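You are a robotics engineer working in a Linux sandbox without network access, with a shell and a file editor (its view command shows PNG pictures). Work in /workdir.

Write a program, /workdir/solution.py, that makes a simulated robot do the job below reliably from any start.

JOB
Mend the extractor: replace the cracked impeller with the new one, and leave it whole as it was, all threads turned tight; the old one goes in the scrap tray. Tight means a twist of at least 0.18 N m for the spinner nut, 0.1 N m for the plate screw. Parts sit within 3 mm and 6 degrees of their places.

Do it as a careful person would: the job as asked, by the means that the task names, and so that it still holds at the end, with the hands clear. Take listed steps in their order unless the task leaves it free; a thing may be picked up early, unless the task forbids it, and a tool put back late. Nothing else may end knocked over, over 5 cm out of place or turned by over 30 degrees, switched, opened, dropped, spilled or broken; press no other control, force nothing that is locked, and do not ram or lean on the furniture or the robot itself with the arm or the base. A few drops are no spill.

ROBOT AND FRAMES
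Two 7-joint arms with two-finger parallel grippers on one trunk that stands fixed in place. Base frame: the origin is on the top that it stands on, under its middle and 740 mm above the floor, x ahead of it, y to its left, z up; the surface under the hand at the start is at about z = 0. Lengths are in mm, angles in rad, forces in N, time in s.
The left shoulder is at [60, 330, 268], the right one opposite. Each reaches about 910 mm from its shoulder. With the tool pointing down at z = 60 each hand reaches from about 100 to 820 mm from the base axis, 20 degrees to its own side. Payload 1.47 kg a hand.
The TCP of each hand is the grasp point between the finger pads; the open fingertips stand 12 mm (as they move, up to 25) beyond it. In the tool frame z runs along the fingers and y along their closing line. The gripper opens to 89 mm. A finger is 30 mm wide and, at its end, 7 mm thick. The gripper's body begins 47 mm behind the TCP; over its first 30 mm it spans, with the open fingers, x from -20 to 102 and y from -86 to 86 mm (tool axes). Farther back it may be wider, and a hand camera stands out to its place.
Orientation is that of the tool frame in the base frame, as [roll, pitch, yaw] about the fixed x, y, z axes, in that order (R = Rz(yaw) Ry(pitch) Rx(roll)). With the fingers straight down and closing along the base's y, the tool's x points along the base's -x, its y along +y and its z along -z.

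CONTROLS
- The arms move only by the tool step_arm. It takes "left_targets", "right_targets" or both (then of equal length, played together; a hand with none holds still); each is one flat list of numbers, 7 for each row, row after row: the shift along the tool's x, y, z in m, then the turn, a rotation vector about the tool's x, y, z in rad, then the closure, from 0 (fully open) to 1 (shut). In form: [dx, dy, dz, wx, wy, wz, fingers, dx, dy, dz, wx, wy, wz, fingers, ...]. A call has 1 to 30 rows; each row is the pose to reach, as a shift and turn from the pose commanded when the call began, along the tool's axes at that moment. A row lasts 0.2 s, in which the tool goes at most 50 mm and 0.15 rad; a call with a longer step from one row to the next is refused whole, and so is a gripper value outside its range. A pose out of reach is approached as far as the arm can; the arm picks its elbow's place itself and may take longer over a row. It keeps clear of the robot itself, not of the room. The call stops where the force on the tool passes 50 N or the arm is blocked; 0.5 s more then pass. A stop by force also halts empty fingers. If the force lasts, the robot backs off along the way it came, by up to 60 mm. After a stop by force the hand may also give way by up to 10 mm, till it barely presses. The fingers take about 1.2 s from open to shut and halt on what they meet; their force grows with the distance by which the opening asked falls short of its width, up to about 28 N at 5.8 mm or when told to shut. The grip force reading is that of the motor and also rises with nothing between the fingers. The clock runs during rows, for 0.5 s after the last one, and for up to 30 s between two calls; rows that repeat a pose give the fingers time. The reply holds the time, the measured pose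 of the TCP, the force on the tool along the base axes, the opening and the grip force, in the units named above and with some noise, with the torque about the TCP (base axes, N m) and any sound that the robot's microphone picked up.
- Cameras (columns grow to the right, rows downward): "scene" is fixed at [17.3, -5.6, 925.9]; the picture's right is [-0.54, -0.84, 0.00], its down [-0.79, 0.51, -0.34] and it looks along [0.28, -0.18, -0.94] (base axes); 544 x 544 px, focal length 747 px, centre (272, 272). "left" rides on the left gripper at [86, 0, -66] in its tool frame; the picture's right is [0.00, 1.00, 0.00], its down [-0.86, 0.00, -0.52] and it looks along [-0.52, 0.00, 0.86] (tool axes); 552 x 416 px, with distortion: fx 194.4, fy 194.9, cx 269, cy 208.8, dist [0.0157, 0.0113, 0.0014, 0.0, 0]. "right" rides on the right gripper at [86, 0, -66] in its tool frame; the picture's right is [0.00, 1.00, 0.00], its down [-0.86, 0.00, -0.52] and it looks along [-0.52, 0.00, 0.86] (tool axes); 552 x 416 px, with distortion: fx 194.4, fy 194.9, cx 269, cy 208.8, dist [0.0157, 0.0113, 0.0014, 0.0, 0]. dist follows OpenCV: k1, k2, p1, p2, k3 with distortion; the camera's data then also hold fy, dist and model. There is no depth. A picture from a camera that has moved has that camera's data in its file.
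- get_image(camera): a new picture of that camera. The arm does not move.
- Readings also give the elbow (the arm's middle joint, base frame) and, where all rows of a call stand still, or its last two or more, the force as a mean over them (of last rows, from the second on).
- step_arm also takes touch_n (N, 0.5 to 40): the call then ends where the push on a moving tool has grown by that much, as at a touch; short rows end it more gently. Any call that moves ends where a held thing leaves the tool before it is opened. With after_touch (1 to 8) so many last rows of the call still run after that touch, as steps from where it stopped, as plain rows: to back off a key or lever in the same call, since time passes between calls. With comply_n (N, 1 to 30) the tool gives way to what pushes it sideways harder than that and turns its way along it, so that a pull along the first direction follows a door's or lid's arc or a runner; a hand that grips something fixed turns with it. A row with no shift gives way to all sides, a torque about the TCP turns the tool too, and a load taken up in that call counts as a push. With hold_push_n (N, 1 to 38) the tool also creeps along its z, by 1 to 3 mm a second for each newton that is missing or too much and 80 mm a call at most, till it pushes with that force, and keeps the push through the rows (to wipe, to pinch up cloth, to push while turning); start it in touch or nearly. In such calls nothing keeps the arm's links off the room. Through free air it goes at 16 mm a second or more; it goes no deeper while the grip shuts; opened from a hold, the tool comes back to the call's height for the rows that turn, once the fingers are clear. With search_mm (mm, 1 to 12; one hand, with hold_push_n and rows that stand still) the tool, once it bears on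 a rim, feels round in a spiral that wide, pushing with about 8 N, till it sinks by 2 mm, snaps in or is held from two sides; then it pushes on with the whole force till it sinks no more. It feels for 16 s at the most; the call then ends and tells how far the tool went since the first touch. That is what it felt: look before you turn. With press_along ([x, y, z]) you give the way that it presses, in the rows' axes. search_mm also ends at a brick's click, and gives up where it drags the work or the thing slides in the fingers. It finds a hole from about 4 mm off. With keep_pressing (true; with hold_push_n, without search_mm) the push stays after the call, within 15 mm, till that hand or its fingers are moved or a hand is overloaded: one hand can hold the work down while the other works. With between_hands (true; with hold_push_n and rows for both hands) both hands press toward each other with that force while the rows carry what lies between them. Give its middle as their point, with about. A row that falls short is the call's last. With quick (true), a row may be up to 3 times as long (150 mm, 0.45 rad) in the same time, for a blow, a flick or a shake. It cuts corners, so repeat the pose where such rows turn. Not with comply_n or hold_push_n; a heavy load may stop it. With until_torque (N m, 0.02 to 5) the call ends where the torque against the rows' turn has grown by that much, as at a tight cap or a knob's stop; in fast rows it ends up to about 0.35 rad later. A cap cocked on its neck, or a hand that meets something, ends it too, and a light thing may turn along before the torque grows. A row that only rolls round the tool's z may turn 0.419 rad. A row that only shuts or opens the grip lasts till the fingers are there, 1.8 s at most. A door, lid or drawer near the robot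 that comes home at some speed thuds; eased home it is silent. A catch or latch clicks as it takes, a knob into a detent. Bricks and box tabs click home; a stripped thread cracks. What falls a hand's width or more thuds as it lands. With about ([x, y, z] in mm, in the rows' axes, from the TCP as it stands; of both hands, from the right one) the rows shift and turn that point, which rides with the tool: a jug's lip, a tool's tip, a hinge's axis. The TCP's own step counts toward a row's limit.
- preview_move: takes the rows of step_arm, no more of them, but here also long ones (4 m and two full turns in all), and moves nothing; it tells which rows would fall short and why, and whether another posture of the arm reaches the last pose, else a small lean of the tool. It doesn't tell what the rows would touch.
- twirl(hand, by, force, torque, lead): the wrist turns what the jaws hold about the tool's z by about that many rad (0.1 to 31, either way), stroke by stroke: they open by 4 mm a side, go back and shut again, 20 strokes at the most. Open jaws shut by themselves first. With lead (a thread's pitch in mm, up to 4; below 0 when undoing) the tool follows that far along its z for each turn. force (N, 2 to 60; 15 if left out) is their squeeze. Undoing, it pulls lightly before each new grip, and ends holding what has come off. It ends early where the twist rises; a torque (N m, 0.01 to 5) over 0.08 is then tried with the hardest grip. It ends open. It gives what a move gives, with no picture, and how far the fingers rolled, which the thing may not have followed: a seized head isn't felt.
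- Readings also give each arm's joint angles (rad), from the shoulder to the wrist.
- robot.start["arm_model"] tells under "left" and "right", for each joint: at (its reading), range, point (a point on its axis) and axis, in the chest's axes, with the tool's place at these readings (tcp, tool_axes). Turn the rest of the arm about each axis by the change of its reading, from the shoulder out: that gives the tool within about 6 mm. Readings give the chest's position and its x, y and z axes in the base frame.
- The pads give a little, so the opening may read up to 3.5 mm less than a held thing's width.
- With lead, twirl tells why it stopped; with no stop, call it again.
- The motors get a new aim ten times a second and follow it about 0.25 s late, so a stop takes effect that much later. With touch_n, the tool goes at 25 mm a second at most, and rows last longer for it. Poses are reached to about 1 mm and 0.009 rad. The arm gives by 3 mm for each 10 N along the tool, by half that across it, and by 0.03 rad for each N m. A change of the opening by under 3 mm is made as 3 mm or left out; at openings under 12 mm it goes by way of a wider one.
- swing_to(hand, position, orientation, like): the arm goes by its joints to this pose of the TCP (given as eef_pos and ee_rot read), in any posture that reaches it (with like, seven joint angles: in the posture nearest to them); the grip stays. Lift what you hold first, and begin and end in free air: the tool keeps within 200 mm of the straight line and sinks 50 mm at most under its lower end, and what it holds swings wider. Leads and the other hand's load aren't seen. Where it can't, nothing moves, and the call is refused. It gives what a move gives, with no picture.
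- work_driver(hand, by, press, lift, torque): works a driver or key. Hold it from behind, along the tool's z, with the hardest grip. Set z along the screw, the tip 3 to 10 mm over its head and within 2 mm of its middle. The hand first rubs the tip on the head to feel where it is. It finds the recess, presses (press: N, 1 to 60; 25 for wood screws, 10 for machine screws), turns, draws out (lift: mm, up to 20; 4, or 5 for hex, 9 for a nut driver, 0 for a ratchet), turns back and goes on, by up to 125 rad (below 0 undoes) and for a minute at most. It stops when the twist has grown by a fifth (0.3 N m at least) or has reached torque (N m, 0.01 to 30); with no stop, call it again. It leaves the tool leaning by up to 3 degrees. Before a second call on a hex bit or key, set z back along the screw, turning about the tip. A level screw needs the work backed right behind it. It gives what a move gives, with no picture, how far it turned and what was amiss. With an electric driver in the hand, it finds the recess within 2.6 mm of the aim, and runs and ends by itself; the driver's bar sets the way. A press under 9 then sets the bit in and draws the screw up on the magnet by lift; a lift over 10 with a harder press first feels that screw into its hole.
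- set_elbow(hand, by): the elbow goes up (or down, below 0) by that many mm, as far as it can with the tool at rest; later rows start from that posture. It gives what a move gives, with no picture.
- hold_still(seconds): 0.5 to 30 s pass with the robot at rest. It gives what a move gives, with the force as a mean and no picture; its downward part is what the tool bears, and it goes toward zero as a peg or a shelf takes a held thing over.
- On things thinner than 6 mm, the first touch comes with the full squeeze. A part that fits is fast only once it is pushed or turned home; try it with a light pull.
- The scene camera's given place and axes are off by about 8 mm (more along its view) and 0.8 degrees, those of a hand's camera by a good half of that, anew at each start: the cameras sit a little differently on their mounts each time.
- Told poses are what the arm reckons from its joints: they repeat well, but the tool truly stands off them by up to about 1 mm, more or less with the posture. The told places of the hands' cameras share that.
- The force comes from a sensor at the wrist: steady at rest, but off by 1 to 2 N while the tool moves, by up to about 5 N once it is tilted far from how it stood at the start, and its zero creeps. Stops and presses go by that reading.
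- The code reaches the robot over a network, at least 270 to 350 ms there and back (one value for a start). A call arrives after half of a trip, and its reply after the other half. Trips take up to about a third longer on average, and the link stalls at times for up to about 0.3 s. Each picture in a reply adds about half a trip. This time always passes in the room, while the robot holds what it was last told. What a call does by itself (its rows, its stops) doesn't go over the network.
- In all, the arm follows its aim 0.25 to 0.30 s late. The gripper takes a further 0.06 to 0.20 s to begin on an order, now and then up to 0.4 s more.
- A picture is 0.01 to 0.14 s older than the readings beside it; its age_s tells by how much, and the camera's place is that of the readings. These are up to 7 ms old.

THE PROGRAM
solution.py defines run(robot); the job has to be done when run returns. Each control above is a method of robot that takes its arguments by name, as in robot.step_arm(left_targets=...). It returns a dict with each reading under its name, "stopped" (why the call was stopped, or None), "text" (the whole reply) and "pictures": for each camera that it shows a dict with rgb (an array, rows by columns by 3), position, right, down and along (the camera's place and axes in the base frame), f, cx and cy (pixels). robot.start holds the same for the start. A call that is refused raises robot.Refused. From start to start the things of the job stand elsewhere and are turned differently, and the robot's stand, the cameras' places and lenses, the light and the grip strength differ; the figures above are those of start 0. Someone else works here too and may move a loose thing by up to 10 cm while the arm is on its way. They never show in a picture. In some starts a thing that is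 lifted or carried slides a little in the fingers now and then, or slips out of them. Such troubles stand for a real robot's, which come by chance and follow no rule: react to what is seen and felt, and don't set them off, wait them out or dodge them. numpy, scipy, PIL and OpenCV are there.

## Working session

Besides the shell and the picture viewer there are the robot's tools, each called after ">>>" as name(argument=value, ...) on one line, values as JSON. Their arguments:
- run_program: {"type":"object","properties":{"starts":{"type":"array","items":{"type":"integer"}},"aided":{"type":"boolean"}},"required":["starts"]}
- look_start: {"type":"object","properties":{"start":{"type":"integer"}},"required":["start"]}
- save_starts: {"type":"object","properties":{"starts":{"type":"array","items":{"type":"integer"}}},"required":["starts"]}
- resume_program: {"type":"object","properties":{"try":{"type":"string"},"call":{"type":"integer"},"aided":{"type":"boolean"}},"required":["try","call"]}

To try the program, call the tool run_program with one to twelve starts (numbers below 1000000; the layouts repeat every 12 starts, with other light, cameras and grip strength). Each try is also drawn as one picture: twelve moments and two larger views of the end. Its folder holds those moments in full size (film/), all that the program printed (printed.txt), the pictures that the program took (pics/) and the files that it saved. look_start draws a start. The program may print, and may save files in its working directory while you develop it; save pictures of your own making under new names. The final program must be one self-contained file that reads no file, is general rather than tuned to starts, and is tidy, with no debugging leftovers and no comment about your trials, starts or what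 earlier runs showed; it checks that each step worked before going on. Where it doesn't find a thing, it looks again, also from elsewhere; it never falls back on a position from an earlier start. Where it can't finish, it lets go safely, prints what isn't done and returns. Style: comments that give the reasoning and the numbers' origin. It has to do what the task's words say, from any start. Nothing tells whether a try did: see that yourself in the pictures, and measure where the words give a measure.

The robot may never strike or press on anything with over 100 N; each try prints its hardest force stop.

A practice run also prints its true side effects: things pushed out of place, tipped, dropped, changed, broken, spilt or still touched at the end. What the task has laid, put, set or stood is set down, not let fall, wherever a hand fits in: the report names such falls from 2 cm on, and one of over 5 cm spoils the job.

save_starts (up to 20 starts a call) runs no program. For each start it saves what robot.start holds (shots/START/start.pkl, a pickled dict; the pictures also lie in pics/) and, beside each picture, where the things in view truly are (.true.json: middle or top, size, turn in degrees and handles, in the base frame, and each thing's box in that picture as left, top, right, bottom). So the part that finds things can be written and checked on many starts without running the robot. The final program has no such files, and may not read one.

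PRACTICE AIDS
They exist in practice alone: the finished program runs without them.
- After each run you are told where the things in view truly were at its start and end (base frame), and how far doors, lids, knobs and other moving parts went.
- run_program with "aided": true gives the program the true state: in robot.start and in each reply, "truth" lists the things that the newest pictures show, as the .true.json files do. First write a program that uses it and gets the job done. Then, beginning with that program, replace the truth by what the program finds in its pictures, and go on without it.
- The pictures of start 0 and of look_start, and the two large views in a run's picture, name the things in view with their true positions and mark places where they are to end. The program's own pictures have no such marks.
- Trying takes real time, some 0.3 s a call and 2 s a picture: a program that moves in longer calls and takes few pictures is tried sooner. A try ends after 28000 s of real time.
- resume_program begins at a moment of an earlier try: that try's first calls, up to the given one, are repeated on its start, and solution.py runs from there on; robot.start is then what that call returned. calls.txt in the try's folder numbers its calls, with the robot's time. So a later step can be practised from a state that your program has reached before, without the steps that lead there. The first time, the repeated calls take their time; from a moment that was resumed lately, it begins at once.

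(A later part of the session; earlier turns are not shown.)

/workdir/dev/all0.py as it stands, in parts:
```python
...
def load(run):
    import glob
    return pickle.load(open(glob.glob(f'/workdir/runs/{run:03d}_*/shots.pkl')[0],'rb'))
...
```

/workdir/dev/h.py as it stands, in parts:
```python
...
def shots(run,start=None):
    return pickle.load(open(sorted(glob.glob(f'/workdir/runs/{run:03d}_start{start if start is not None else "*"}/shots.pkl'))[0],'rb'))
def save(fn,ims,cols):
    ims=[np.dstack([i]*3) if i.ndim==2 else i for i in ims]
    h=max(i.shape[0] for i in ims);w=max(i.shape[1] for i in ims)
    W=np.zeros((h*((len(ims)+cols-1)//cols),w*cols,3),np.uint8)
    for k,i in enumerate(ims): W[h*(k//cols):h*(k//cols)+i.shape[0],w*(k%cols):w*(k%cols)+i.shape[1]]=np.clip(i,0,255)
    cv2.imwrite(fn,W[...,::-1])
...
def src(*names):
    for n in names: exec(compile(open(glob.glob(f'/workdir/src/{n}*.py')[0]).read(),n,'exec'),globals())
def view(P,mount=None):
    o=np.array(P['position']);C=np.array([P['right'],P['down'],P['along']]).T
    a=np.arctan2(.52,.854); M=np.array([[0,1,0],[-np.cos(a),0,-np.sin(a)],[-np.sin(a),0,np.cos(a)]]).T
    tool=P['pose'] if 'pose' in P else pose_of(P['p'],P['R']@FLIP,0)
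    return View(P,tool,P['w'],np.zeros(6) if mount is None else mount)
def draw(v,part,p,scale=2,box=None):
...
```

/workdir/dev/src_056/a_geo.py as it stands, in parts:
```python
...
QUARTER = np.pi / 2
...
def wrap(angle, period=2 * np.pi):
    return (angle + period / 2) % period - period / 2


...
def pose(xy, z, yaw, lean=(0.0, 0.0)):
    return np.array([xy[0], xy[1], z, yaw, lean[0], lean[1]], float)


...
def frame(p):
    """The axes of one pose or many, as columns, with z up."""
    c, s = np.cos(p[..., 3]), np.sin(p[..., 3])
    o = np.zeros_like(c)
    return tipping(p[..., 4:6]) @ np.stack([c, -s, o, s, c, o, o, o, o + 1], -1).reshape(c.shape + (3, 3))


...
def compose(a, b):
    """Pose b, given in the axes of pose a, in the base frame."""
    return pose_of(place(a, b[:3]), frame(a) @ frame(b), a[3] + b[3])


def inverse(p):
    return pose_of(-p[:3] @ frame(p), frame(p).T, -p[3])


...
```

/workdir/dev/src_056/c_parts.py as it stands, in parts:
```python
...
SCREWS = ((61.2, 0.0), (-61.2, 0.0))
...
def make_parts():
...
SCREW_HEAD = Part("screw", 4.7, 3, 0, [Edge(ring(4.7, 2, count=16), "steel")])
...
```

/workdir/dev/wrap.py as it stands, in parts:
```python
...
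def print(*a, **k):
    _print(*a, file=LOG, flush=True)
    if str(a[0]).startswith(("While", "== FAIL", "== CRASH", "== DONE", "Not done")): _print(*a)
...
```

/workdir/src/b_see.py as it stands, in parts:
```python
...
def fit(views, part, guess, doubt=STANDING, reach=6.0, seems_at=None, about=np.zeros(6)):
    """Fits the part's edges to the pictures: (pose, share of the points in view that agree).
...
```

```bash
cd /workdir && cat src/d_room.py; cat dev/wrap.py dev/dry.py dev/e106.py dev/x_seat6.py
```

```text
# ---------------------------------------------------------------------------------- the room

MAP = grid((160, 0), (500, 760), 5, 0)  # all of the table that a hand can reach
EASEL = (210.0, 193.0, 265.0)  # the leaflet's easel: half width, depth, height


def table_map(views):
    """Which cells of MAP show bare table, and which were seen at all.

    The table's colour is the commonest one ahead of the robot. Ratios of colours stay the same
    in shadow, and tell it from the stand and everything white. The floor is much like it, so the
    map ends where the smooth area does: at the step in brightness along the table's edges.
    """
    ahead = (MAP[..., 0] > 100) & (MAP[..., 0] < 340) & (np.abs(MAP[..., 1]) < 450)
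    seen, bare, smooth = np.zeros((3, *MAP.shape[:2]))
    for view in views:
        pixels = view.project(MAP)
        visible = view.sees(pixels)
        image = np.log(cv2.GaussianBlur(view.rgb, (0, 0), 1.2) + 5)
        steps = view.sample(cv2.morphologyEx(image[..., 1], cv2.MORPH_GRADIENT, np.ones((5, 5))), pixels)
        red, green, blue = np.moveaxis(view.sample(image, pixels), -1, 0)
        colour = np.stack([red - green, green - blue, green], -1)
        off = colour - np.median(colour[visible & ahead], 0)
        alike = visible & np.all(np.abs(off - [0.01, 0.01, -0.25]) < [0.055, 0.08, 0.8], -1)
        seen += visible
        bare += alike
        smooth += alike & (steps < 0.09)

    def area(votes):  # a cell may be hidden from most sides
        cells = ndimage.binary_opening(votes >= np.maximum(0.3 * seen, 1), np.ones((4, 4)))
        labels, _ = ndimage.label(cells)
        return np.isin(labels, labels[ahead & cells])

    core = area(smooth)
    rows, columns = (np.flatnonzero(core.sum(axis) > 35) for axis in (1, 0))
    bounds = np.zeros_like(core)
    bounds[rows[0]:rows[-1] + 1, columns[0]:columns[-1] + 1] = True
    return area(bare * bounds), seen > 0


def find_easel(table, seen):
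    """The middle of the easel's front foot, with yaw pointing to its back, and the match's score.

    In the table map it is the one straight-edged blank of its width with table on three sides.
    """
    signs = np.where(table, -1, 1).astype(np.float32) * seen
    spots = grid((0, 0), 260, 5, 0)
    best = (0.0, None)
    for yaw in np.arange(0, 2 * np.pi, 0.04):
        x, y = np.moveaxis(np.abs((spots @ frame(pose((0, 0), 0, yaw)))[..., :2] - [40, 0]), -1, 0)
        inside = (x < 40) & (y < EASEL[0])
        front = ~inside & (y < EASEL[0]) & (x < 70) & (spots[..., :2] @ heading(yaw) < 0)
        ends = (x < 40) & (y >= EASEL[0]) & (y < EASEL[0] + 40)
        shape = inside / inside.sum() - 0.6 * front / front.sum() - 0.4 * ends / ends.sum()
        match = cv2.filter2D(signs, -1, shape.astype(np.float32) / 2, borderType=cv2.BORDER_CONSTANT)
        cell = np.unravel_index(match.argmax(), match.shape)
        if match[cell] > best[0]:
            best = (float(match[cell]), pose(MAP[cell], 0, yaw))
    return best[1], best[0]


def find_stand(views, stand):
    """The stand's pose, and in how many pictures the driver shows in it.

    The driver is the one upright thing that is red at its cap, dark below and red again at its
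    collar. The stand's base then lies on that side of it where the pictures show most wood.
    """
    votes = 0
    for view in views:
        pixels = [view.project(MAP + [0, 0, z]) for z in (205, 160, 124)]
        cap, shank, collar = (view.sample(view.plane("red"), p) for p in pixels)
        dark = 110 + view.sample(view.plane("dark"), pixels[1])
        likeness = np.min([cap / 70, collar / 50, dark / 30, (30 - shank) / 20], 0).clip(0, 1) * view.sees(pixels[0])
        votes += cv2.blur(cv2.dilate(cv2.blur(np.float32(likeness), (3, 3)), np.ones((4, 4), np.uint8)), (4, 4))
    bore = MAP[np.unravel_index(votes.argmax(), votes.shape)]
    base = grid((0, 0), stand.half - 5, 8, 12).reshape(-1, 3)

    def wood(at):
        pixels = [(view, view.project(place(at, base))) for view in views]
        return np.mean(np.concatenate([[0]] + [view.sample(view.plane("wood"), p)[view.sees(p)] for view, p in pixels]))

    poses = [compose(pose(bore, 0, yaw), pose(np.negative(BORE), 0, 0)) for yaw in np.arange(-np.pi, np.pi, 0.1)]
    return max(poses, key=wood), float(votes.max())


def find_spout(views, at):
    """Of the four quarter turns of the fan's pose, the one that puts the spout where the pictures show it."""
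    x, y, half_x, half_y, top = SPOUT
    spots = grid((x, y + 8), (half_x + 14, half_y + 6), 3, top).reshape(-1, 3)
    out = np.max(np.abs(spots[:, :2] - [x, y]) - [half_x, half_y], 1)

    def contrast(turned):
        gains = [0]
        for view in views:
            pixels = view.project(place(turned, spots))
            white, seen = view.sample(view.plane("white"), pixels), view.sees(pixels)
            if seen.mean() > 0.8:
                gains.append(white[seen & (out < -4)].mean() - white[seen & (out > 4)].mean())
        return np.mean(gains)

    return max((at + [0, 0, 0, k * QUARTER, 0, 0] for k in range(4)), key=contrast)


def hand_balls(width):
    """Balls (x, y, height over the TCP, radius) that fill the hand, its camera and the wrist."""
    side, tip = width / 2, 15 - finger_reach(width)
    return np.array([(0, s * y, z, r) for s in (-1, 1) for y, z, r in
                     ((side, tip, 15), (side + 8, 22, 16), (side + 22, 47, 22), (34, 85, 32))]
                    + [(0, 0, 78, 42), (0, 0, 125, 48), (0, 0, 175, 48), (0, 0, 235, 52),
                       (86, 0, 70, 22), (60, 0, 108, 18)], float)


def arm_balls(arm, poses, width):
    """Centres (pose, ball, xyz) and radii of balls on the hand and the forearm, and the arm's slack.

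    The slack is how far each pose lies inside the arm's range, in mm or the like. The wrist
    stands 247 over the TCP and 76 toward the shoulder; upper arm and forearm are 298 and 351
    long. With the wrist under 150 from the shoulder the elbow is at its stop, and the arm then
    swings it out sideways, where these balls no longer tell where it is.
    """
    axes, hand = frame(poses), hand_balls(width)
    up = axes[..., 2]
    wrist = poses[:, :3] + 247 * up
    out = (wrist - arm.shoulder) * [1, 1, 0]
    radius = np.linalg.norm(out, axis=1)
    out /= radius[:, None] + 1e-9
    azimuth = np.arctan2(out[:, 1], out[:, 0])
    wrist -= 76 * (out - np.sum(out * up, 1, keepdims=True) * up)
    offset = wrist - arm.shoulder
    span = np.linalg.norm(offset, axis=1)
    rise = (np.arctan2(offset[:, 2], np.sum(offset * out, 1))
            + np.arccos(np.clip((298 ** 2 + span ** 2 - 351 ** 2) / (2 * 298 * span), -1, 1)))
    elbow = arm.shoulder + 298 * (np.cos(rise)[:, None] * out + np.sin(rise)[:, None] * [0, 0, 1])
    forearm = wrist[:, None] + np.linspace(0, 1, 5)[:, None] * (elbow - wrist)[:, None]
    centres = np.concatenate([poses[:, None, :3] + hand[:, :3] @ axes.transpose(0, 2, 1), forearm], 1)
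    twist, swing = np.abs(poses[:, 3] - azimuth), np.abs(azimuth)
    slack = np.min([640 - span, 2 * (span - 150), 600 * (2.66 - rise), 100 * (3.3 - twist), 100 * (2.7 - swing)], 0)
    return centres, np.r_[hand[:, 3], np.full(5, 58.0)], slack


def rod_distance(points, a, b):
    a, along = np.array(a, float), np.subtract(b, a)
    t = np.clip((points - a) @ along / (along @ along), 0, 1)
    return np.linalg.norm(points - a - t[..., None] * along, axis=-1)


def base_distance(points, arm):
    return rod_distance(points, arm.shoulder * [1, 1, 0], arm.shoulder + [0, 0, 20]) - 66


class Room:
    """Everything that a hand or its load must keep clear of."""

    def __init__(self, arms, parts):
        self.arms, self.parts = arms, parts
        self.easel = self.table = None
        self.walls = (-np.inf, np.inf, np.inf)
        self.known_free = max(arm.aim[0] for arm in arms) + 50  # no wall stands where a hand started

    def survey(self, views):
        """Maps the table's top and the easel, once the parts are known."""
        self.easel, self.walls = None, (-np.inf, np.inf, np.inf)
        self.table, seen = table_map(views)
        hidden = self.distance(MAP) < 20
        easel, score = find_easel(self.table, seen & ~hidden)
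        self.easel = easel if score > 0.72 else None
        x, y, _ = MAP[self.table].T
        self.walls = y.min(), y.max(), max(x.max(), self.known_free)  # one may stand at each edge
        self.table |= hidden & np.all((MAP >= [x.min(), y.min(), 0]) & (MAP <= [x.max(), y.max(), 0]), -1)

    def table_room(self, points):
        """How far the points lie inside the bare table."""
        cells = np.round((points[..., 1::-1] - MAP[0, 0, 1::-1]) / 5)
        room = 5 * ndimage.distance_transform_edt(np.pad(self.table, 1))
        return ndimage.map_coordinates(room, np.moveaxis(cells + 1, -1, 0), order=0)

    def distance(self, points, near=None, bases=True):
        """From points to the nearest fixture or part, but for held parts and those stacked at near."""
        right, left, ahead = self.walls
        gaps = [points[..., 1] - right, left - points[..., 1], ahead - points[..., 0]]
        boxes = [(pose((0, 0), 0, 0), (-22, 0, 84, 45, 112))]  # the foot and plate of the robot's mast
        for part in self.parts:
            at, held = part.at, any(arm.load is part for arm in self.arms)
            if at is None or held:
                continue
            if near is None or cdist([at[:2]], np.atleast_2d(near)[:, :2]).min() > max(0.7 * part.half[0], 30):
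                boxes += [(at, box) for box in part.boxes]
        for at, (x, y, half_x, half_y, top) in boxes:
            flat = points[..., :2] - at[:2]
            out = np.stack([np.abs(flat @ heading(at[3]) - x) - half_x,
                            np.abs(flat @ heading(at[3] + QUARTER) - y) - half_y, points[..., 2] - at[2] - top])
            gaps.append(np.linalg.norm(np.maximum(out, 0), axis=0) + np.minimum(out.max(0), 0))
        if self.easel is not None:
            half, depth, height = EASEL
            flat = points[..., :2] - self.easel[:2]
            back, aside = flat @ heading(self.easel[3]), flat @ heading(self.easel[3] + QUARTER)
            over = (points[..., 2] * depth - back * height) / np.hypot(depth, height)
            gaps.append(np.max([np.abs(aside) - half, over, -back, points[..., 2] - height], 0) - 5)
        gaps.append(rod_distance(points, (0, 0, 100), (-150, 0, 800)) - 24)  # the mast's pole
        gaps += [base_distance(points, arm) for arm in self.arms if bases]
        return np.min(gaps, 0)

    def clearance(self, arm, poses, width, near=None, other=None, with_load=False):
        """How much room the arm has in each pose, with the other hand at rest or at (pose, width)."""
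        poses = np.atleast_2d(poses)
        centres, radii, slack = arm_balls(arm, poses, width)
        if with_load and arm.load is not None:
            outline = place(arm.held, arm.load.outline)
            centres = np.concatenate([poses[:, None, :3] + outline @ frame(poses).transpose(0, 2, 1), centres], 1)
            radii = np.r_[np.zeros(len(outline)), radii]
        other_pose, other_width = other or (arm.other.rest, OPEN)
        theirs, sizes, _ = arm_balls(arm.other, other_pose[None], other_width)
        # Its upper arm starts from a link that stands out toward the robot's middle.
        link = arm.other.shoulder + [*(80 * heading(arm.other.azimuth(other_pose) - arm.other.side * QUARTER)), 5]
        theirs = np.vstack([theirs[0], np.linspace(link, theirs[0, -1], 4)])
        between = cdist(centres.reshape(-1, 3), theirs) - np.r_[sizes, np.full(4, 60)]
        own = base_distance(centres, arm)
        own[:, -5:] = np.inf  # the forearm folds over its own base as far as the elbow's stop lets it
        gaps = np.min([self.distance(centres, near, bases=False), own, base_distance(centres, arm.other),
                       between.min(1).reshape(own.shape)], 0) - radii
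        return np.minimum(gaps.min(1), slack)

    def routes(self, arm, start, goal, width, other):
        """Clear ways past the other hand at (pose, width) as lists of corners, the quickest first; low ones for a load."""
        def room(poses):
            return self.clearance(arm, poses, width, other=other, with_load=True).min()

        margin = min(12.0, room([start, goal]) - 1)
        low, top = sorted([start[2], goal[2]])
        levels = [top] + [z for z in np.arange(100, 420, 40.0) if z > low and abs(z - top) > 10]
        ways = [[start, goal], [start, at_height(start, goal[2]), goal], [start, at_height(goal, start[2]), goal]]
        widest = max(abs(start[1]), abs(goal[1]), 330)
        for z in levels:
            ends = at_height(start, z), at_height(goal, z)
            ways.append([start, *ends, goal])
            for x in (150, 230, 310, 390):
                for y in np.arange(-480.0, 481, 80):
                    if abs(y) <= widest:
                        for yaw in ((start[3] + goal[3]) / 2, arm.azimuth((x, y))):
                            ways.append([start, ends[0], pose((x, y), z, yaw), ends[1], goal])

        def cost(way):
            steps = np.diff(way, axis=0)
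            rows = np.maximum(np.linalg.norm(steps[:, :3], axis=1) / 40, np.linalg.norm(steps[:, 3:], axis=1) / 0.14)
            return np.sum(rows + 1.5 * (rows > 0)) + (way[1][2] / 15 if arm.load is not None and len(way) > 3 else 0)

        for way in sorted(ways, key=cost):
            if room(way) >= margin and room(polyline(way, 15, 0.15)) >= margin:
                yield way

    def free_spots(self, arm, part, near, turn):
        """Poses for the part on bare table, within the arm's easy reach, nearest to near first.

        turn is the part's yaw in the hand, which faces away from its shoulder, more or less.
        """
        spots = MAP[::4, ::4].reshape(-1, 3)
        reach = arm.radius(spots.T)
        spots = spots[(reach > 220) & (reach < 620) & (spots[:, 0] > 80) & (self.table_room(spots) > 50)]
        poses = np.array([pose(spot, 0, arm.azimuth(spot) + turn + aside) for spot in spots for aside in (0, 0.5, -0.5)])
        poses = poses.reshape(-1, 6)
        cover = np.vstack([part.outline, part.outline / 2, [(0, 0, 0)]])
        cover = poses[:, None, :3] + cover @ frame(poses).transpose(0, 2, 1)
        room = np.minimum(self.table_room(cover), self.distance(cover)).min(1, initial=40)
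        cost = np.linalg.norm(poses[:, :2] - near[:2], axis=1) - 6 * room
        for at in poses[np.argsort(cost + 1e4 * (room < 18), kind="stable")][:np.sum(room >= 18)]:
            tool = pose(at, part.grip_height, at[3] - turn)
            if self.clearance(arm, [tool, tool + [0, 0, 90, 0, 0, 0]], OPEN).min() > 20:
                yield at

    def slides(self, housing, margin):
        """Ways along which the fan can be slid, as lists of shifts from where it is, the shortest first."""
        start, shifts = housing.pose, grid((0, 0), 200, 10, 0)
        outline = place(start, np.vstack([housing.outline, square(SPOUT[2:4], 0, 3)[0] + [*SPOUT[:2], 0]]))
        points = shifts[:, :, None] + outline
        room, first = self.distance(points, start).min(-1), (len(shifts) // 2,) * 2
        free = (room >= min(room[first] - 1, margin)) & (self.table_room(points) > 0).all(-1)
        ways = [[first]]
        for way in ways:
            yield [pose(shifts[cell], 0, 0) for cell in way]
            for step in ((0, 1), (1, 0), (0, -1), (-1, 0), (1, 1), (-1, 1), (1, -1), (-1, -1)):
                cell = tuple(np.clip(np.add(way[-1], step), 0, len(shifts) - 1))
                if free[cell] and cell != first:
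                    free[cell] = False
                    ways.append([*way, cell])




# ======================= development wrapper (not part of the final program) =======================
import pickle, time, traceback, sys
np.set_printoptions(precision=2, suppress=True, linewidth=220)
_print = print; LOG = open("log.txt", "w")
def print(*a, **k):
    _print(*a, file=LOG, flush=True)
    if str(a[0]).startswith(("While", "== FAIL", "== CRASH", "== DONE", "Not done")): _print(*a)
SHOTS = []; TRUTH = {}; STATE = {}
TN = {"screw": "plate screw", "housing": "fan housing", "grille": "fan grille", "plate": "inlet plate", "nut": "spinner nut", "old impeller": "cracked impeller",
      "new impeller": "new impeller", "tray": "scrap tray", "stand": "screwdriver stand", "driver": "cross screwdriver"}
def fp(p): return "(%.1f %.1f %.1f y%.1f l%.1f,%.1f)" % (*p[:3], *np.degrees(p[3:6]))
_play, _look, _fit, _search, _reaches = Arm.play, Arm.look, fit, search, Arm.reaches
CALLS = [0]
class Counting:
    def __init__(s, r): s.r = r; s.start = r.start; s.Refused = r.Refused
    def __getattr__(s, n):
        f = getattr(s.r, n)
        def g(**k):
            out = f(**k); CALLS[0] += 1; STATE["last"] = out
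            return out
        return g
def play(self, poses, **o):
    who = [f.name for f in traceback.extract_stack(limit=14)[:-1] if f.name not in ("move", "rise", "wait", "<lambda>", "roll")][-1]
    try:
        return _play(self, poses, **o)
    except self.robot.Refused as e: print("    refused", str(e)[:150]); raise
    finally:
        r = self.reply; heard = " ".join(x for x in r["text"].split("\n") if x.startswith("heard"))
        print("  #%d t%.0f %s %s n%d %s %s F%s Mz%.2f w%.1f J%d/%d/%d %s %s" % (CALLS[0], r["clock"], self.name[0], who, len(np.atleast_2d(poses)),
              ",".join("%s%g" % (k[0], v) for k, v in o.items() if k != "press_along"), fp(self.pose), np.round(self.read("ft_force"), 1), self.read("moment")[2], self.width, *np.degrees(self.read("joint angles")[1:4]),
              (r["stopped"] or "")[11:75], heard), flush=True)
def look(self):
    v = _look(self); r = STATE["last"]; P = dict(r["pictures"][self.name])
    P.update(cam=self.name, pose=v.tool, w=self.width, truth=r.get("truth"), mount=self.mount.copy(), call=CALLS[0], step=STATE.get("step"),
             load=self.load and self.load.name, held=None if self.load is None else self.held.copy(), who=[f.name for f in traceback.extract_stack(limit=7)[:-1]])
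    SHOTS.append(P); TRUTH.clear()
    for t in r.get("truth") or []:
        if "centre" in t: TRUTH.setdefault(t["name"], []).append(t)
    if "plate screw" in TRUTH and STATE.get("step", 0) > 1: print("      screws", [(t["centre"], t["foot_top_z"], t["tilt"]) for t in TRUTH["plate screw"]])
    return v
def fit(views, part, guess, *a, **k):
    t0 = time.process_time(); p, s = _fit(views, part, guess, *a, **k); e = ""
    for t in sorted(TRUTH.get(TN.get(part.name), []), key=lambda t: np.linalg.norm(p[:2] - t["centre"][:2]))[:1]:
        c = np.array(t["centre"][:2], float); y = np.radians(t["yaw"])
        if part.name == "housing": c -= 17 * heading(y + QUARTER)
        mid = place(p, (0, 0, part.height / 2))
        e = "err %s dyaw %.1f true z %s tilt %s" % (mid[:2] - c, np.degrees(wrap(p[3] - y, QUARTER)) if part.period else 0, t["foot_top_z"], t["tilt"])
    print("    fit[%d] %s x%d %s share %.2f moved %.1f %s" % (len(SHOTS) - 1, part.name, len(views), fp(p), s, np.linalg.norm((p - guess)[:3]), e), flush=True)
    return p, s
def search(views, part, *a):
    p, s = _search(views, part, *a); print("    search %s %s %.2f" % (part.name, fp(p), s)); return p, s
def reaches(self, way):
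    ok = _reaches(self, way)
    if not ok: print("    unreachable", self.name, len(way), fp(way[-1]), STATE["last"]["text"][:150].replace("\n", " | "))
    return ok
Arm.play, Arm.look, Arm.reaches = play, look, reaches
def snapshot(job):
    return dict(seat=job.nut.seat.copy(), parts={p.name: p.pose for p in job.room.parts}, arms={a.name: dict(mount=a.mount.copy(), aim=a.aim.copy(), opening=a.opening, load=a.load and a.load.name, held=a.held) for a in job.arms},
                room=(job.room.easel, job.room.table, job.room.walls), job={k: (v.copy() if isinstance(v, (list, np.ndarray)) else v) for k, v in vars(job).items() if k in KEEP})
KEEP = ("astray", "doubts", "caught", "tight", "turns", "closed", "levels", "nut_on", "slid", "driver_turn", "driver_lean")
def run(robot):
    robot = Counting(robot); job = Job(robot); snaps = {}; first = 0
    if RESUME:
        first = RESUME[1]; S = pickle.loads(RESUME[0])
        for p in job.room.parts: p.pose = S["parts"][p.name]
        for a in job.arms:
            d = S["arms"][a.name]; a.mount[:] = d["mount"]; a.aim = d["aim"]; a.opening = d["opening"]; a.held = d["held"]
            a.load = next((p for p in job.room.parts if p.name == d["load"]), None)
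        job.room.easel, job.room.table, job.room.walls = S["room"]; vars(job).update(S["job"]); job.nut.seat = S["seat"]
    try:
        for k, (name, step) in enumerate(job.steps()):
            if k < first: continue
            if k >= STOP: break
            STATE["step"] = k; snaps[k] = (CALLS[0], pickle.dumps(snapshot(job)))
            print("== STEP %d %s at call %d cpu %.0f" % (k, name, CALLS[0], time.process_time()), flush=True)
            if not job.attempt(name, step):
                print("== FAILED", name); break
            if k == 0: print("   easel", job.room.easel, "sides", job.room.walls, "fan", fp(job.housing.pose), "mounts", [a.mount * [1, 1, 1, 57.3, 57.3, 57.3] for a in job.arms])
        else: print("== DONE")
    except Exception: print("== CRASH"); print(traceback.format_exc()); _print(traceback.format_exc()[-500:])
    snaps["end"] = (CALLS[0], pickle.dumps(snapshot(job)))
    pickle.dump(SHOTS, open("shots.pkl", "wb")); pickle.dump(snaps, open("snaps.pkl", "wb"))
# planning dry run: the robot is replaced by perfect instant motion
import sys; sys.path.insert(0,'/workdir/dev')
MAIN=__name__=='__main__'
import h; from h import *; src(*'abcdefg'); globals().update(vars(h))
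LOG=[]
Arm.unflip=lambda s:None; Job.screw_stands=lambda *a:True; Job.seat_plate=lambda s,arm,at:s.lower(arm,at)==0
def play(self,poses,**o):
    poses=np.array(poses,ndmin=2); self.aim=poses[-1].copy(); self.reply={'text':'pop snap','stopped':None}; J.rows+=len(poses); J.calls+=1
    if o.get('touch_n')==4: self.aim[2]+=5.5
    return o.get('touch_n')==4
Arm.play=play; Arm.pose=property(lambda s:s.aim.copy()); Arm.push=0.0
def width(s):
    if s.opening: return s.opening
    return s.load.grip_width if s.load else getattr(J,'want',0)
Arm.width=property(width); Arm.twist=0.0; Arm.tare=lambda s:None
Arm.reaches=lambda s,way: bool(arm_balls(s,polyline([s.aim,*way]),30)[2].min()>-3)
class Dry(Job):
    def locate(s,arm,part): pass
    def check_load(s,arm,exact=True): pass
    def gauge_driver(s,arm,mark,at,beside): return at
    def lower(s,arm,at,force=3,step=4): arm.aim[2]+=at[2]-arm.load_pose()[2]; return 0
    def fetch(s,part,ch):
        s.want=part.grip_width; arm=super().fetch(part,ch); l=np.hypot(*arm.aim[4:])
        LOG.append('%s:%s%s'%(part.name[:3],arm.name[0],'(%.2f)'%l if l>0.02 else '')); return arm
    def park(s,arm,near=None):
        p=arm.load; super().park(arm,near); LOG.append('@%d,%d'%tuple(p.pose[:2]))
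    def turn_screw(s,arm,k,undo):
        a,b=s.begin_strokes(arm,place(s.housing.pose,(*SCREWS[k],0)),(SCREW_IN,CARRY),undo); LOG.append('q%d'%round(abs(a-b)/QUARTER))
        arm.roll(b,0.4); s.turns[k]=7*undo; s.tight[k]=not undo; return True
    def nut_holds(s,arm): return s.nut.seat[2]<49.9 or s.step>7
    def tighten(s,arm,end,*a): arm.roll(end,0.4); return s.nut.seat[2]<42.5
    def slide_fan(s,way): LOG.append('slide%d,%d'%tuple(way[-1][:2])); super().slide_fan(way)
def dry(run,start,change=None):
    global J
    real=h.Job; h.Job=Dry; Arm.pose=P0; J=job=offjob(run,start,1); h.Job=real; Arm.pose=property(lambda s:s.aim.copy())
    job.rows=job.calls=0; LOG.clear(); t0=time.process_time()
    job.tight=[True,True]; job.turns=[0,0]; job.slid=np.zeros(6); job.nut_on=True
    if change and not change(job): return None
    ok=True
    for k,(name,step) in enumerate(job.steps()):
        if k==0: continue
        job.step=k+1
        if not job.attempt(name,step): ok=False; break
        if k==6: job.new.seat[2]=12
    print(start,start%12,'ok' if ok else 'FAIL','cpu %.0f'%(time.process_time()-t0),' '.join(LOG),flush=True); return job
P0=property(lambda s: pose((300,0),300,0))
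if MAIN:
    for s in map(int,sys.argv[2:]): dry(int(sys.argv[1]),s)
import h; from h import *
h.src('a','b','c','d'); from h import *
import re
parts={p.name:p for p in make_parts()}
def P6(l):
    m=re.search(r'\((-?[\d.]+) (-?[\d.]+) (-?[\d.]+) y(-?[\d.]+) l(-?[\d.]+),(-?[\d.]+)\)',l); p=np.array(list(map(float,m.groups()))); p[3:]=np.radians(p[3:]); return p
def tr(P,n): return [t for t in P['truth'] if t['name']==n and 'centre' in t]
rows=[]
for run in (54,56):
  for f in sorted(glob.glob(f'/workdir/runs/{run:03d}_start*/shots.pkl')):
    st=int(re.findall(r'start(\d+)',f)[0]); S=pickle.load(open(f,'rb')); L=open(f.replace('shots.pkl','log.txt')).read().split('\n')
    calls={int(re.match(r'  #(\d+)',l).group(1)):l for l in L if l.startswith('  #')}
    for k,P in enumerate(S):
        if P.get('load')!='plate' or 'bring_square' not in P['who']: continue
        sc,tp=tr(P,'plate screw'),tr(P,'inlet plate')
        al=[c for c in sorted(calls) if c>P['call']]; n=0
        while ' align ' in calls[al[n]]: n+=1
        if n==0 or not tp: continue
        A=P6(calls[al[n-1]]); M=compose(A,inverse(P['pose']))
        Q=[q for q in S[:k] if tr(q,'fan housing')][-1]; th=tr(Q,'fan housing')[0]
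        y=np.radians(th['yaw']); cs=[np.array(th['centre'][:2])-17*heading(y+QUARTER)]+[t['centre'][:2] for n_ in ('spinner nut','cracked impeller','new impeller') for t in tr(Q,n_) if np.hypot(*(np.array(t['centre'][:2])-th['centre'][:2]))<25][:1]
        c=np.mean(cs,0); H=pose(c,0,y)
        loc=lambda p:(place(M,np.array(p,float))-H[:3])@frame(H)
        pl=loc(tp[0]['centre'])[:2]; dy=wrap(np.radians(tp[0]['yaw'])+M[3]-y,QUARTER)
        offs=sorted([(loc(t['centre'])[:2]) for t in sc],key=lambda p:-p[0])
        tips=[o-[61.2*np.sign(o[0]),0] for o in offs]; hole=[o-pl-61.2*np.sign(o[0])*heading(dy) for o in offs]
        aft=next((q for q in S[k+1:] if len(tr(q,'plate screw'))==2),None)
        res=[t['tilt'] for t in sorted(tr(aft,'plate screw'),key=lambda t:-((t['centre']-H[:3])@frame(H))[0])] if aft else None
        print(run,st,P['cam'][0],'handyaw %4.0f'%np.degrees(wrap(A[3]-y)),'plate',pl.round(1),'dyaw %4.1f'%np.degrees(dy),'tilt',tp[0]['tilt'],'in hole',*[o.round(1) for o in hole],'tips',*[o.round(1) for o in tips],'|',*['%.1f'%np.hypot(*o) for o in tips],'->',res)

def XT(job, arm, tag):
    arm.look(); tr = list(STATE["last"]["truth"])
    if sum(t["name"] == "plate screw" for t in tr) < 2: tr += arm.robot.get_image(camera=arm.other.name)["truth"] + arm.robot.get_image(camera="scene")["truth"]
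    H = job.housing.pose
    sc = sorted({tuple(int(v) for v in ((np.r_[t["centre"]] - H[:3]) @ frame(H)).round()) + (t["tilt"],) for t in tr if t["name"] == "plate screw" and "centre" in t}, reverse=True)
    pl = [(t["centre"][2] - 7, t["tilt"]) for t in tr if t["name"] == "inlet plate" and "centre" in t][:1]
    print("X [%d] %-8s" % (len(SHOTS) - 1, tag), sc, pl); return max([s[3] for s in sc] + [99 * (s[2] < 55) for s in sc] + [0])
_feel, _seatp, _funnel = Job.feel_for_bosses, Job.seat_plate, Job.funnel_screw
Job.feel_for_bosses = lambda self, arm: _feel(self, arm) if STATE["helix"] else None
def seatp_(self, arm, at):
    home = _seatp(self, arm, at); XT(self, arm, "SEATED helix=%d home=%d" % (STATE["helix"], home)); return home
Job.seat_plate = seatp_
def funnel_(self, arm, k, yaw, radial):
    top = _funnel(self, arm, k, yaw, radial); XT(self, arm, "%s %d felt %.1f" % ("TR"[radial], k, top)); return top
Job.funnel_screw = funnel_
def told(job, part, tag):
    tr = sum((job.arms[0].robot.get_image(camera=c)["truth"] for c in ("left", "right", "scene")), [])
    print("X", tag, part.name, "believed", None if part.pose is None else fp(part.pose), "true", [(t["centre"], t["foot_top_z"], t["tilt"]) for t in tr if t["name"] == TN[part.name] and "centre" in t][:1])
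def xdrop(job, part, rng, far):
    arm = job.fetch(part, lambda: job.choices(part, lambda _: at_height(job.housing.pose, part.home)))
    job.lift(arm)
    for _ in range(12):
        r, a = rng.uniform(30, far), rng.uniform(0, 6.28); at = pose(job.housing.pose[:2] + r * heading(a), CARRY, arm.load_yaw)
        if job.room.clearance(arm, arm.carrying(at), 60, with_load=True)[0] > 12 and job.travel(arm, arm.carrying(at)): break
    else: return job.park(arm)
    print("X drop", part.name, "r %.0f" % r); arm.taken_at = job.housing.pose if part is job.plate else arm.taken_at
    arm.grip(part.opening); job.works("x free", job.free_hands); told(job, part, "found")
    ok = job.attempt("x aside", lambda: job.put_aside(part)); told(job, part, "RECOVERED" if ok else "LOST")
def xplate(job):
    rng = np.random.default_rng(int(abs(job.housing.pose).sum() * 1000)); first = int(rng.integers(2))
    for k in range(6):
        print("X trial", k); STATE["helix"] = (k + first) % 2
        if not job.attempt("x on", job.put_on_plate): break
        if k == 5: break
        if not job.attempt("x off", lambda: job.put_aside(job.plate)): break
    for part, far in ((job.grille, 150), (job.plate, 150), (job.new, 120)):
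        job.works("x drop", lambda: xdrop(job, part, rng, far)) or job.works("x free", job.free_hands)
_steps = Job.steps
Job.steps = lambda self: _steps(self)[:4] + [("xseat", lambda: xplate(self))]
_attempt = Job.attempt
def attempt_(self, name, step):
    if name == "xseat": return self.works(name, step)
    if not name.startswith("x "): return _attempt(self, name, step)
    for _ in range(2):
        if self.works(name, step): return True
        self.works("x free", self.free_hands)
    return False
Job.attempt = attempt_
```

```bash
cd /workdir && time python3 dev/e106.py; cat dev/h.py; ls runs | tail -40 | tr '\n' ' '
```

```text
54 192 l handyaw   45 plate [-0.   0.6] dyaw  0.0 tilt 0 in hole [-0.2 -0.4] [0.2 0.4] tips [-0.2  0.1] [0.2 1. ] | 0.3 1.0 -> [0, 0]
54 193 r handyaw   44 plate [0.6 1. ] dyaw -0.4 tilt 0 in hole [-0.8  0.5] [-0.5 -0. ] tips [-0.3  1.1] [0.  1.5] | 1.1 1.5 -> [0, 0]
54 194 r handyaw  135 plate [-1.1  0.2] dyaw -0.1 tilt 0 in hole [0.2 0.1] [1.  0.6] tips [-0.9  0.2] [-0.1  0.9] | 1.0 0.9 -> [0, 0]
54 195 l handyaw   45 plate [0.4 0.6] dyaw -0.5 tilt 0 in hole [0.2 0.4] [ 0.8 -0.4] tips [0.6 0.5] [1.2 0.8] | 0.8 1.4 -> [0, 0]
54 196 l handyaw -135 plate [-0.5 -0.5] dyaw -0.5 tilt 0 in hole [-0.2  0. ] [ 0.2 -0. ] tips [-0.7 -1. ] [-0.4 -0. ] | 1.2 0.4 -> [0, 37]
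54 197 r handyaw  135 plate [-0.8 -0.2] dyaw -0.5 tilt 0 in hole [-0.2 -0.1] [ 0.5 -0.8] tips [-1.  -0.9] [-0.3 -0.5] | 1.4 0.6 -> [0, 40]
54 198 r handyaw   45 plate [-0.7 -0.4] dyaw  0.0 tilt 0 in hole [1.2 0.1] [1.9 0.6] tips [ 0.6 -0.3] [1.2 0.2] | 0.7 1.2 -> [0, 37]
54 199 l handyaw   45 plate [ 0.6 -0.9] dyaw  0.0 tilt 0 in hole [0.1 0.4] [-0.   0.7] tips [ 0.7 -0.5] [ 0.6 -0.2] | 0.8 0.6 -> [0, 0]
54 200 r handyaw  135 plate [ 0.1 -0.5] dyaw  0.0 tilt 1 in hole [0.  0.7] [0.9 1.4] tips [0.1 0.1] [1.  0.8] | 0.2 1.3 -> [0, 0]
54 201 l handyaw   45 plate [-0.  -0.6] dyaw  0.0 tilt 0 in hole [-0.   0.3] [ 1.  -0.3] tips [-0.  -0.2] [ 0.9 -0.8] | 0.2 1.3 -> [0, 0]
56 206 r handyaw  135 plate [1.  0.4] dyaw  0.0 tilt 0 in hole [-0.6  0.4] [-0.4 -0.2] tips [0.4 0.7] [0.6 0.2] | 0.9 0.6 -> [0, 0]
56 207 l handyaw   45 plate [-0.5 -0.1] dyaw -0.0 tilt 1 in hole [ 1.4 -1.4] [ 1.8 -0.2] tips [ 1.  -1.5] [ 1.3 -0.4] | 1.8 1.4 -> [41, 0]
56 208 l handyaw -135 plate [-0.4  0.3] dyaw  0.5 tilt 0 in hole [ 0.  -0.4] [-0.   0.4] tips [-0.4  0.4] [-0.4  0.2] | 0.6 0.5 -> [0, 0]
56 209 r handyaw  135 plate [0.4 0.9] dyaw  0.5 tilt 0 in hole [-0.5 -0.2] [0.1 1.2] tips [-0.   1.1] [0.5 1.6] | 1.1 1.6 -> [0, 2]
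56 210 r handyaw   46 plate [ 0.5 -0.2] dyaw  0.5 tilt 0 in hole [4.4 3.2] [1.2 0.9] tips [4.9 3.6] [1.7 0.2] | 6.1 1.8 -> [69, 0]
56 211 l handyaw   45 plate [-0.4  0.3] dyaw  0.0 tilt 0 in hole [0.1 0.4] [ 1.  -1.3] tips [-0.4  0.7] [ 0.6 -1. ] | 0.8 1.1 -> [0, 0]
56 211 l handyaw   45 plate [0.1 0.5] dyaw -0.0 tilt 0 in hole [1.1 0.5] [ 1.  -1.3] tips [1.2 1. ] [ 1.1 -0.8] | 1.6 1.4 -> [0, 0]
56 212 r handyaw  135 plate [-0.2 -0.6] dyaw  0.5 tilt 0 in hole [ 0.3 -0.4] [1.1 0.4] tips [ 0.1 -0.5] [ 0.9 -0.8] | 0.5 1.2 -> [0, 0]
56 213 l handyaw   45 plate [-0.  -1.2] dyaw -0.0 tilt 0 in hole [-0.8  0.4] [-0.2 -0.4] tips [-0.8 -0.8] [-0.2 -1.6] | 1.1 1.6 -> [0, 41]
56 214 l handyaw  135 plate [-0.3 -0.3] dyaw  0.7 tilt 0 in hole [-0.2 -2.2] [-0.9  0.2] tips [-0.5 -1.8] [-1.2 -0.8] | 1.8 1.4 -> [41, 41]
56 215 l handyaw   45 plate [-0. -0.] dyaw -0.0 tilt 0 in hole [-0.2 -1.2] [ 0.1 -0.8] tips [-0.2 -1.2] [ 0.  -0.8] | 1.2 0.8 -> [0, 0]
56 216 l handyaw   45 plate [-0.2 -0.9] dyaw -0.0 tilt 0 in hole [-0.   0.7] [0.8 0.4] tips [-0.3 -0.1] [ 0.5 -0.4] | 0.3 0.7 -> [0, 0]
import sys,glob,pickle,json,time
import numpy as np, cv2
np.set_printoptions(precision=2, suppress=True, linewidth=220)
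def shots(run,start=None):
    return pickle.load(open(sorted(glob.glob(f'/workdir/runs/{run:03d}_start{start if start is not None else "*"}/shots.pkl'))[0],'rb'))
def save(fn,ims,cols):
    ims=[np.dstack([i]*3) if i.ndim==2 else i for i in ims]
    h=max(i.shape[0] for i in ims);w=max(i.shape[1] for i in ims)
    W=np.zeros((h*((len(ims)+cols-1)//cols),w*cols,3),np.uint8)
    for k,i in enumerate(ims): W[h*(k//cols):h*(k//cols)+i.shape[0],w*(k%cols):w*(k%cols)+i.shape[1]]=np.clip(i,0,255)
    cv2.imwrite(fn,W[...,::-1])
def truth(S,name):
    for P in S:
        for t in P.get('truth') or []:
            if t['name']==name and 'centre' in t: return np.r_[t['centre'],t['yaw']]
def src(*names):
    for n in names: exec(compile(open(glob.glob(f'/workdir/src/{n}*.py')[0]).read(),n,'exec'),globals())
def view(P,mount=None):
    o=np.array(P['position']);C=np.array([P['right'],P['down'],P['along']]).T
    a=np.arctan2(.52,.854); M=np.array([[0,1,0],[-np.cos(a),0,-np.sin(a)],[-np.sin(a),0,np.cos(a)]]).T
    tool=P['pose'] if 'pose' in P else pose_of(P['p'],P['R']@FLIP,0)
    return View(P,tool,P['w'],np.zeros(6) if mount is None else mount)
def draw(v,part,p,scale=2,box=None):
    im=cv2.resize(v.rgb.astype(np.uint8),None,fx=scale,fy=scale,interpolation=cv2.INTER_CUBIC)
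    im[cv2.resize(v.clear,None,fx=scale,fy=scale)==0,2]=255
    eye=(v.camera()[0]-p[:3])@frame(p); allp=[]
    for e in part.edges:
        pts=e.points
        if e.foot is not None: pts=np.where((np.sum((eye-pts)*e.normals,1)>0)[:,None],e.foot,pts)
        uv=(v.project(place(p,pts))+.5)*scale-.5; allp.append(uv)
        for q in uv: cv2.circle(im,(int(q[0]*8),int(q[1]*8)),10,(255,0,255),-1,cv2.LINE_AA,3)
    if box:
        c=np.vstack(allp).mean(0); im=cv2.getRectSubPix(im,(box,box),(float(c[0]),float(c[1])))
    return im
def fake(tool,w=89,rgb=None):
    a=np.arctan2(.52,.854); M=np.array([[0,1,0],[-np.cos(a),0,-np.sin(a)],[-np.sin(a),0,np.cos(a)]]).T
    R=frame(tool)@FLIP; C=R@M
    P=dict(rgb=np.zeros((416,552,3),np.uint8) if rgb is None else rgb,position=tool[:3]+R@[86.4,0,-66.6],right=C[:,0],down=C[:,1],along=C[:,2],f=194.4,fy=194.9,cx=269,cy=208.8,dist=[0.0157,0.0113,0.0014,0,0])
    return View(P,tool,w,np.zeros(6))
def unproject(v,uv):
    K=np.array([[v.focal[0],0,v.centre[0]],[0,v.focal[1],v.centre[1]],[0,0,1]]); o,C=v.camera()
    xy=cv2.undistortPoints(np.array(uv,float).reshape(-1,1,2),K,v.dist).reshape(-1,2); d=np.c_[xy,np.ones(len(xy))]@C.T
    return o,d
def onplane(v,uv,p,axis,val):
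    o,d=unproject(v,uv); F=frame(p); o=(o-p[:3])@F; d=d@F
    return o+d*((val-o[axis])/d[:,axis])[:,None]
def flat(v,p,z,half,cell):
    G=grid((0,0),half,cell,z); return v.sample(v.rgb,v.project(place(p,G)))[::-1]
class Stub:
    class Refused(Exception): pass
    def __init__(s): s.start=pickle.load(open(sorted(glob.glob('/workdir/shots/*/start.pkl'))[0],'rb'))
def offjob(run,start,k='end'):
    job=Job(Stub()); S=pickle.loads(pickle.load(open(f'/workdir/runs/{run:03d}_start{start}/snaps.pkl','rb'))[k][1])
    for p in job.room.parts: p.pose=S['parts'].get(p.name)
    for a in job.arms:
        d=S['arms'][a.name]; a.mount[:]=d['mount']; a.aim=a.rest.copy(); a.opening=89
    job.room.easel,job.room.table,w=S['room']
    job.room.walls=w if len(w)==3 else (*w,max(MAP[job.room.table][:,0].max(),595 if start%12==4 else 0))
    if run<=35:
        e,w=job.room.easel,job.room.walls; job.room.easel=None; job.room.walls=(-1e9,1e9,1e9); x,y,_=MAP[job.room.table].T
        job.room.table|=(job.room.distance(MAP)<20)&np.all((MAP>=[x.min(),y.min(),0])&(MAP<=[x.max(),y.max(),0]),-1); job.room.easel,job.room.walls=e,w
    vars(job).update(S['job']); return job
050_start190 050_start191 051_start160 051_start186 051_start188 051_start189 052_start185 052_start186 052_start188 052_start189 053_start185 053_start186 053_start188 053_start189 054_start192 054_start193 054_start194 054_start195 054_start196 054_start197 054_start198 054_start199 054_start200 054_start201 054_start202 054_start203 055_start204 055_start205 056_start206 056_start207 056_start208 056_start209 056_start210 056_start211 056_start212 056_start213 056_start214 056_start215 056_start216 056_start217 
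real	0m1.239s
user	0m0.634s
sys	0m0.626s
```

```bash
cd /workdir && sed -n 262,296p src/g_job.py; cat dev/ed.py
```

```text
        """
        for _ in range(3):
            for arm, tool in islice(choices(), 24):
                over = compose(at_height(self.housing.pose, part.home + 10), compose(inverse(part.at), tool))
                over[3] = arm.unwound(over, over[3])
                if self.travel(arm, part.hover(over), OPEN, [over]):
                    break
            else:
                raise Trouble(f"no hand can take the {part.name} to the housing")
            self.locate(arm, self.housing)
            if np.hypot(*(self.housing.pose - arm.aim)[:2]) < 12:
                arm.align(over)
                self.locate(arm, self.housing)
                return arm.rise(HOVER, 15)
        raise Trouble("the housing doesn't stay in one place")

    def bring_square(self, part):
        """Brings the plate or grille over the housing, which is measured first: they will hide it."""
        def choices():
            return self.choices(part, lambda _: at_height(self.housing.pose, part.home))

        self.put_aside(part)
        self.gauge_housing(part, choices)
        arm = self.fetch(part, choices)
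        if part is self.plate:
            self.centre_screws(arm)
        self.lift(arm)
        at = self.bring_handily(arm, at_height(self.housing.pose, part.home))
        if at is None:
            raise Trouble(f"there is no way to the housing with the {part.name}")
        self.check_load(arm)
        return arm, at

    # ------------------------------------------------------------------------------ threads

def sub(fn, old, new):
    import glob; fn=glob.glob('/workdir/src/'+fn+'*.py')[0] if len(fn)==1 else fn
    s=open(fn).read(); assert s.count(old)==1,(fn,old[:60],s.count(old)); open(fn,'w').write(s.replace(old,new))
def between(fn, a, b, new):
    import glob; fn=glob.glob('/workdir/src/'+fn+'*.py')[0] if len(fn)==1 else fn
    s=open(fn).read(); assert s.count(a)==1,(fn,a,s.count(a)); i=s.index(a); j=s.index(b,i); open(fn,'w').write(s[:i]+new+s[j:])
```

```bash
cd /workdir && cat > dev/e107.py <<'E'
import h; from h import *
h.src('a','b','c','d'); from h import *
import re
parts={p.name:p for p in make_parts()}; plate=parts['plate']
def tr(P,n): return [t for t in P['truth'] if t['name']==n and 'centre' in t]
ims=[]
for run in (54,56):
  for f in sorted(glob.glob(f'/workdir/runs/{run:03d}_start*/shots.pkl')):
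    st=int(re.findall(r'start(\d+)',f)[0]); S=pickle.load(open(f,'rb'))
    for k,P in enumerate(S):
        if P.get('load')!='plate' or 'bring_square' not in P['who']: continue
        sc,tp=tr(P,'plate screw'),tr(P,'inlet plate')
        if not tp: continue
        v=view(P,P['mount']); guess=compose(v.tool,P['held']); grip=pose((0,0),plate.grip_height,-P['held'][3])
        at,share=max((fit([v],plate,guess,pl,10,about=grip) for pl in (plate.play*[1,1,1,1,0,0],plate.play)),key=lambda r:r[1])
        out=[]
        for j in (0,1):
            g=compose(at,pose(SCREWS[j],5,0)); fo,sh=fit([v],SCREW_HEAD,g,np.array([3,3,0,0,0,0]),6)
            off=compose(inverse(g),fo)[:2]
            t=min(sc,key=lambda t:np.linalg.norm(np.array(t['centre'][:2])-g[:2]))
            y=np.radians(tp[0]['yaw']); y=at[3]+wrap(y-at[3],QUARTER)
            true=(np.array(t['centre'][:2],float)-tp[0]['centre'][:2])@frame(pose((0,0),0,y))[:2,:2]-SCREWS[j]
            out+=['%s sh%.2f true %s'%(off.round(1),sh,true.round(1))]
            if st in (196,197,207,213,214,210): ims.append(draw(v,SCREW_HEAD,fo,6,200))
        print(run,st,'hy %4.0f'%np.degrees(wrap(-P['held'][3])),'sh %.2f'%share,*out)
        if st==207: full=draw(v,plate,at,2)
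save('/workdir/dev/o1.png',ims,6); save('/workdir/dev/o2.png',[full],1)
E
python3 dev/e107.py
```

```text
54 192 hy   45 sh 0.94 [0.3 1.6] sh0.88 true [-0.2 -0.4] [0.9 1.2] sh0.92 true [0.2 0.4]
54 193 hy   45 sh 0.93 [0.2 1.3] sh0.62 true [-0.8  0.5] [0.2 0.9] sh0.77 true [-0.5 -0. ]
54 194 hy  135 sh 0.87 [0. 0.] sh0.00 true [0.2 0.1] [-0.   1.1] sh0.81 true [1.  0.6]
54 195 hy   45 sh 0.92 [0.3 1.3] sh0.69 true [0.2 0.5] [0. 0.] sh0.00 true [ 0.8 -0.4]
54 196 hy -135 sh 0.95 [-1.7 -0.6] sh0.94 true [-0.2  0. ] [-1.1 -0.9] sh0.88 true [ 0.2 -0. ]
54 197 hy  135 sh 0.94 [-0.  0.] sh0.00 true [-0.2 -0.1] [-0.   0.4] sh0.75 true [ 0.5 -0.8]
54 198 hy   45 sh 0.92 [1.1 1.3] sh0.88 true [1.2 0.1] [-3.2 -3.8] sh0.44 true [1.8 0.6]
54 199 hy   45 sh 0.93 [-0.   1.4] sh0.75 true [0.  0.3] [0.4 0.5] sh0.75 true [-0.1  0.7]
54 200 hy  135 sh 0.92 [0. 0.] sh0.00 true [0.  0.7] [-0.1  1.7] sh1.00 true [0.9 1.4]
54 201 hy   45 sh 0.95 [0.4 1. ] sh0.50 true [0.  0.3] [-0. -0.] sh0.00 true [ 1.  -0.2]
56 206 hy  135 sh 0.93 [-1.   0.2] sh0.92 true [-0.6  0.4] [ 0.1 -0.1] sh0.81 true [-0.4 -0.1]
56 207 hy   45 sh 0.93 [ 0.5 -0.2] sh0.56 true [ 1.4 -1.4] [2.  0.4] sh0.75 true [ 1.8 -0.2]
56 208 hy -135 sh 0.93 [-1.6  0. ] sh0.91 true [ 0.  -0.4] [-0.5 -0.9] sh0.88 true [-0.   0.4]
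56 209 hy  135 sh 0.93 [-1.9  0.6] sh0.89 true [-0.5 -0.2] [-0.2  2. ] sh0.81 true [0.1 1.2]
56 210 hy   45 sh 0.90 [1.4 3.3] sh0.50 true [4.5 3.2] [ 0. -0.] sh0.00 true [1.2 0.9]
56 211 hy   45 sh 0.93 [0.4 2. ] sh0.81 true [0.1 0.4] [0.5 0.4] sh0.91 true [ 1.  -1.3]
56 211 hy   45 sh 0.93 [0.8 1. ] sh0.75 true [1.1 0.5] [ 1.  -0.1] sh0.92 true [ 1.  -1.3]
56 212 hy  135 sh 0.93 [-1.4  0.1] sh0.92 true [ 0.3 -0.4] [0.3 1.4] sh0.75 true [1.1 0.3]
56 213 hy   45 sh 0.94 [0.4 1.1] sh0.81 true [-0.8  0.4] [0.5 0.1] sh0.94 true [-0.2 -0.5]
56 214 hy  135 sh 0.92 [0. 0.] sh0.00 true [-0.2 -2.2] [-1.2  2. ] sh0.81 true [-0.9  0.2]
56 215 hy   45 sh 0.93 [0.1 0.3] sh0.81 true [-0.2 -1.2] [0.3 0. ] sh0.73 true [ 0.1 -0.8]
56 216 hy   45 sh 0.93 [0.2 0.1] sh0.69 true [-0.   0.7] [0.9 0.6] sh0.94 true [0.8 0.4]
```

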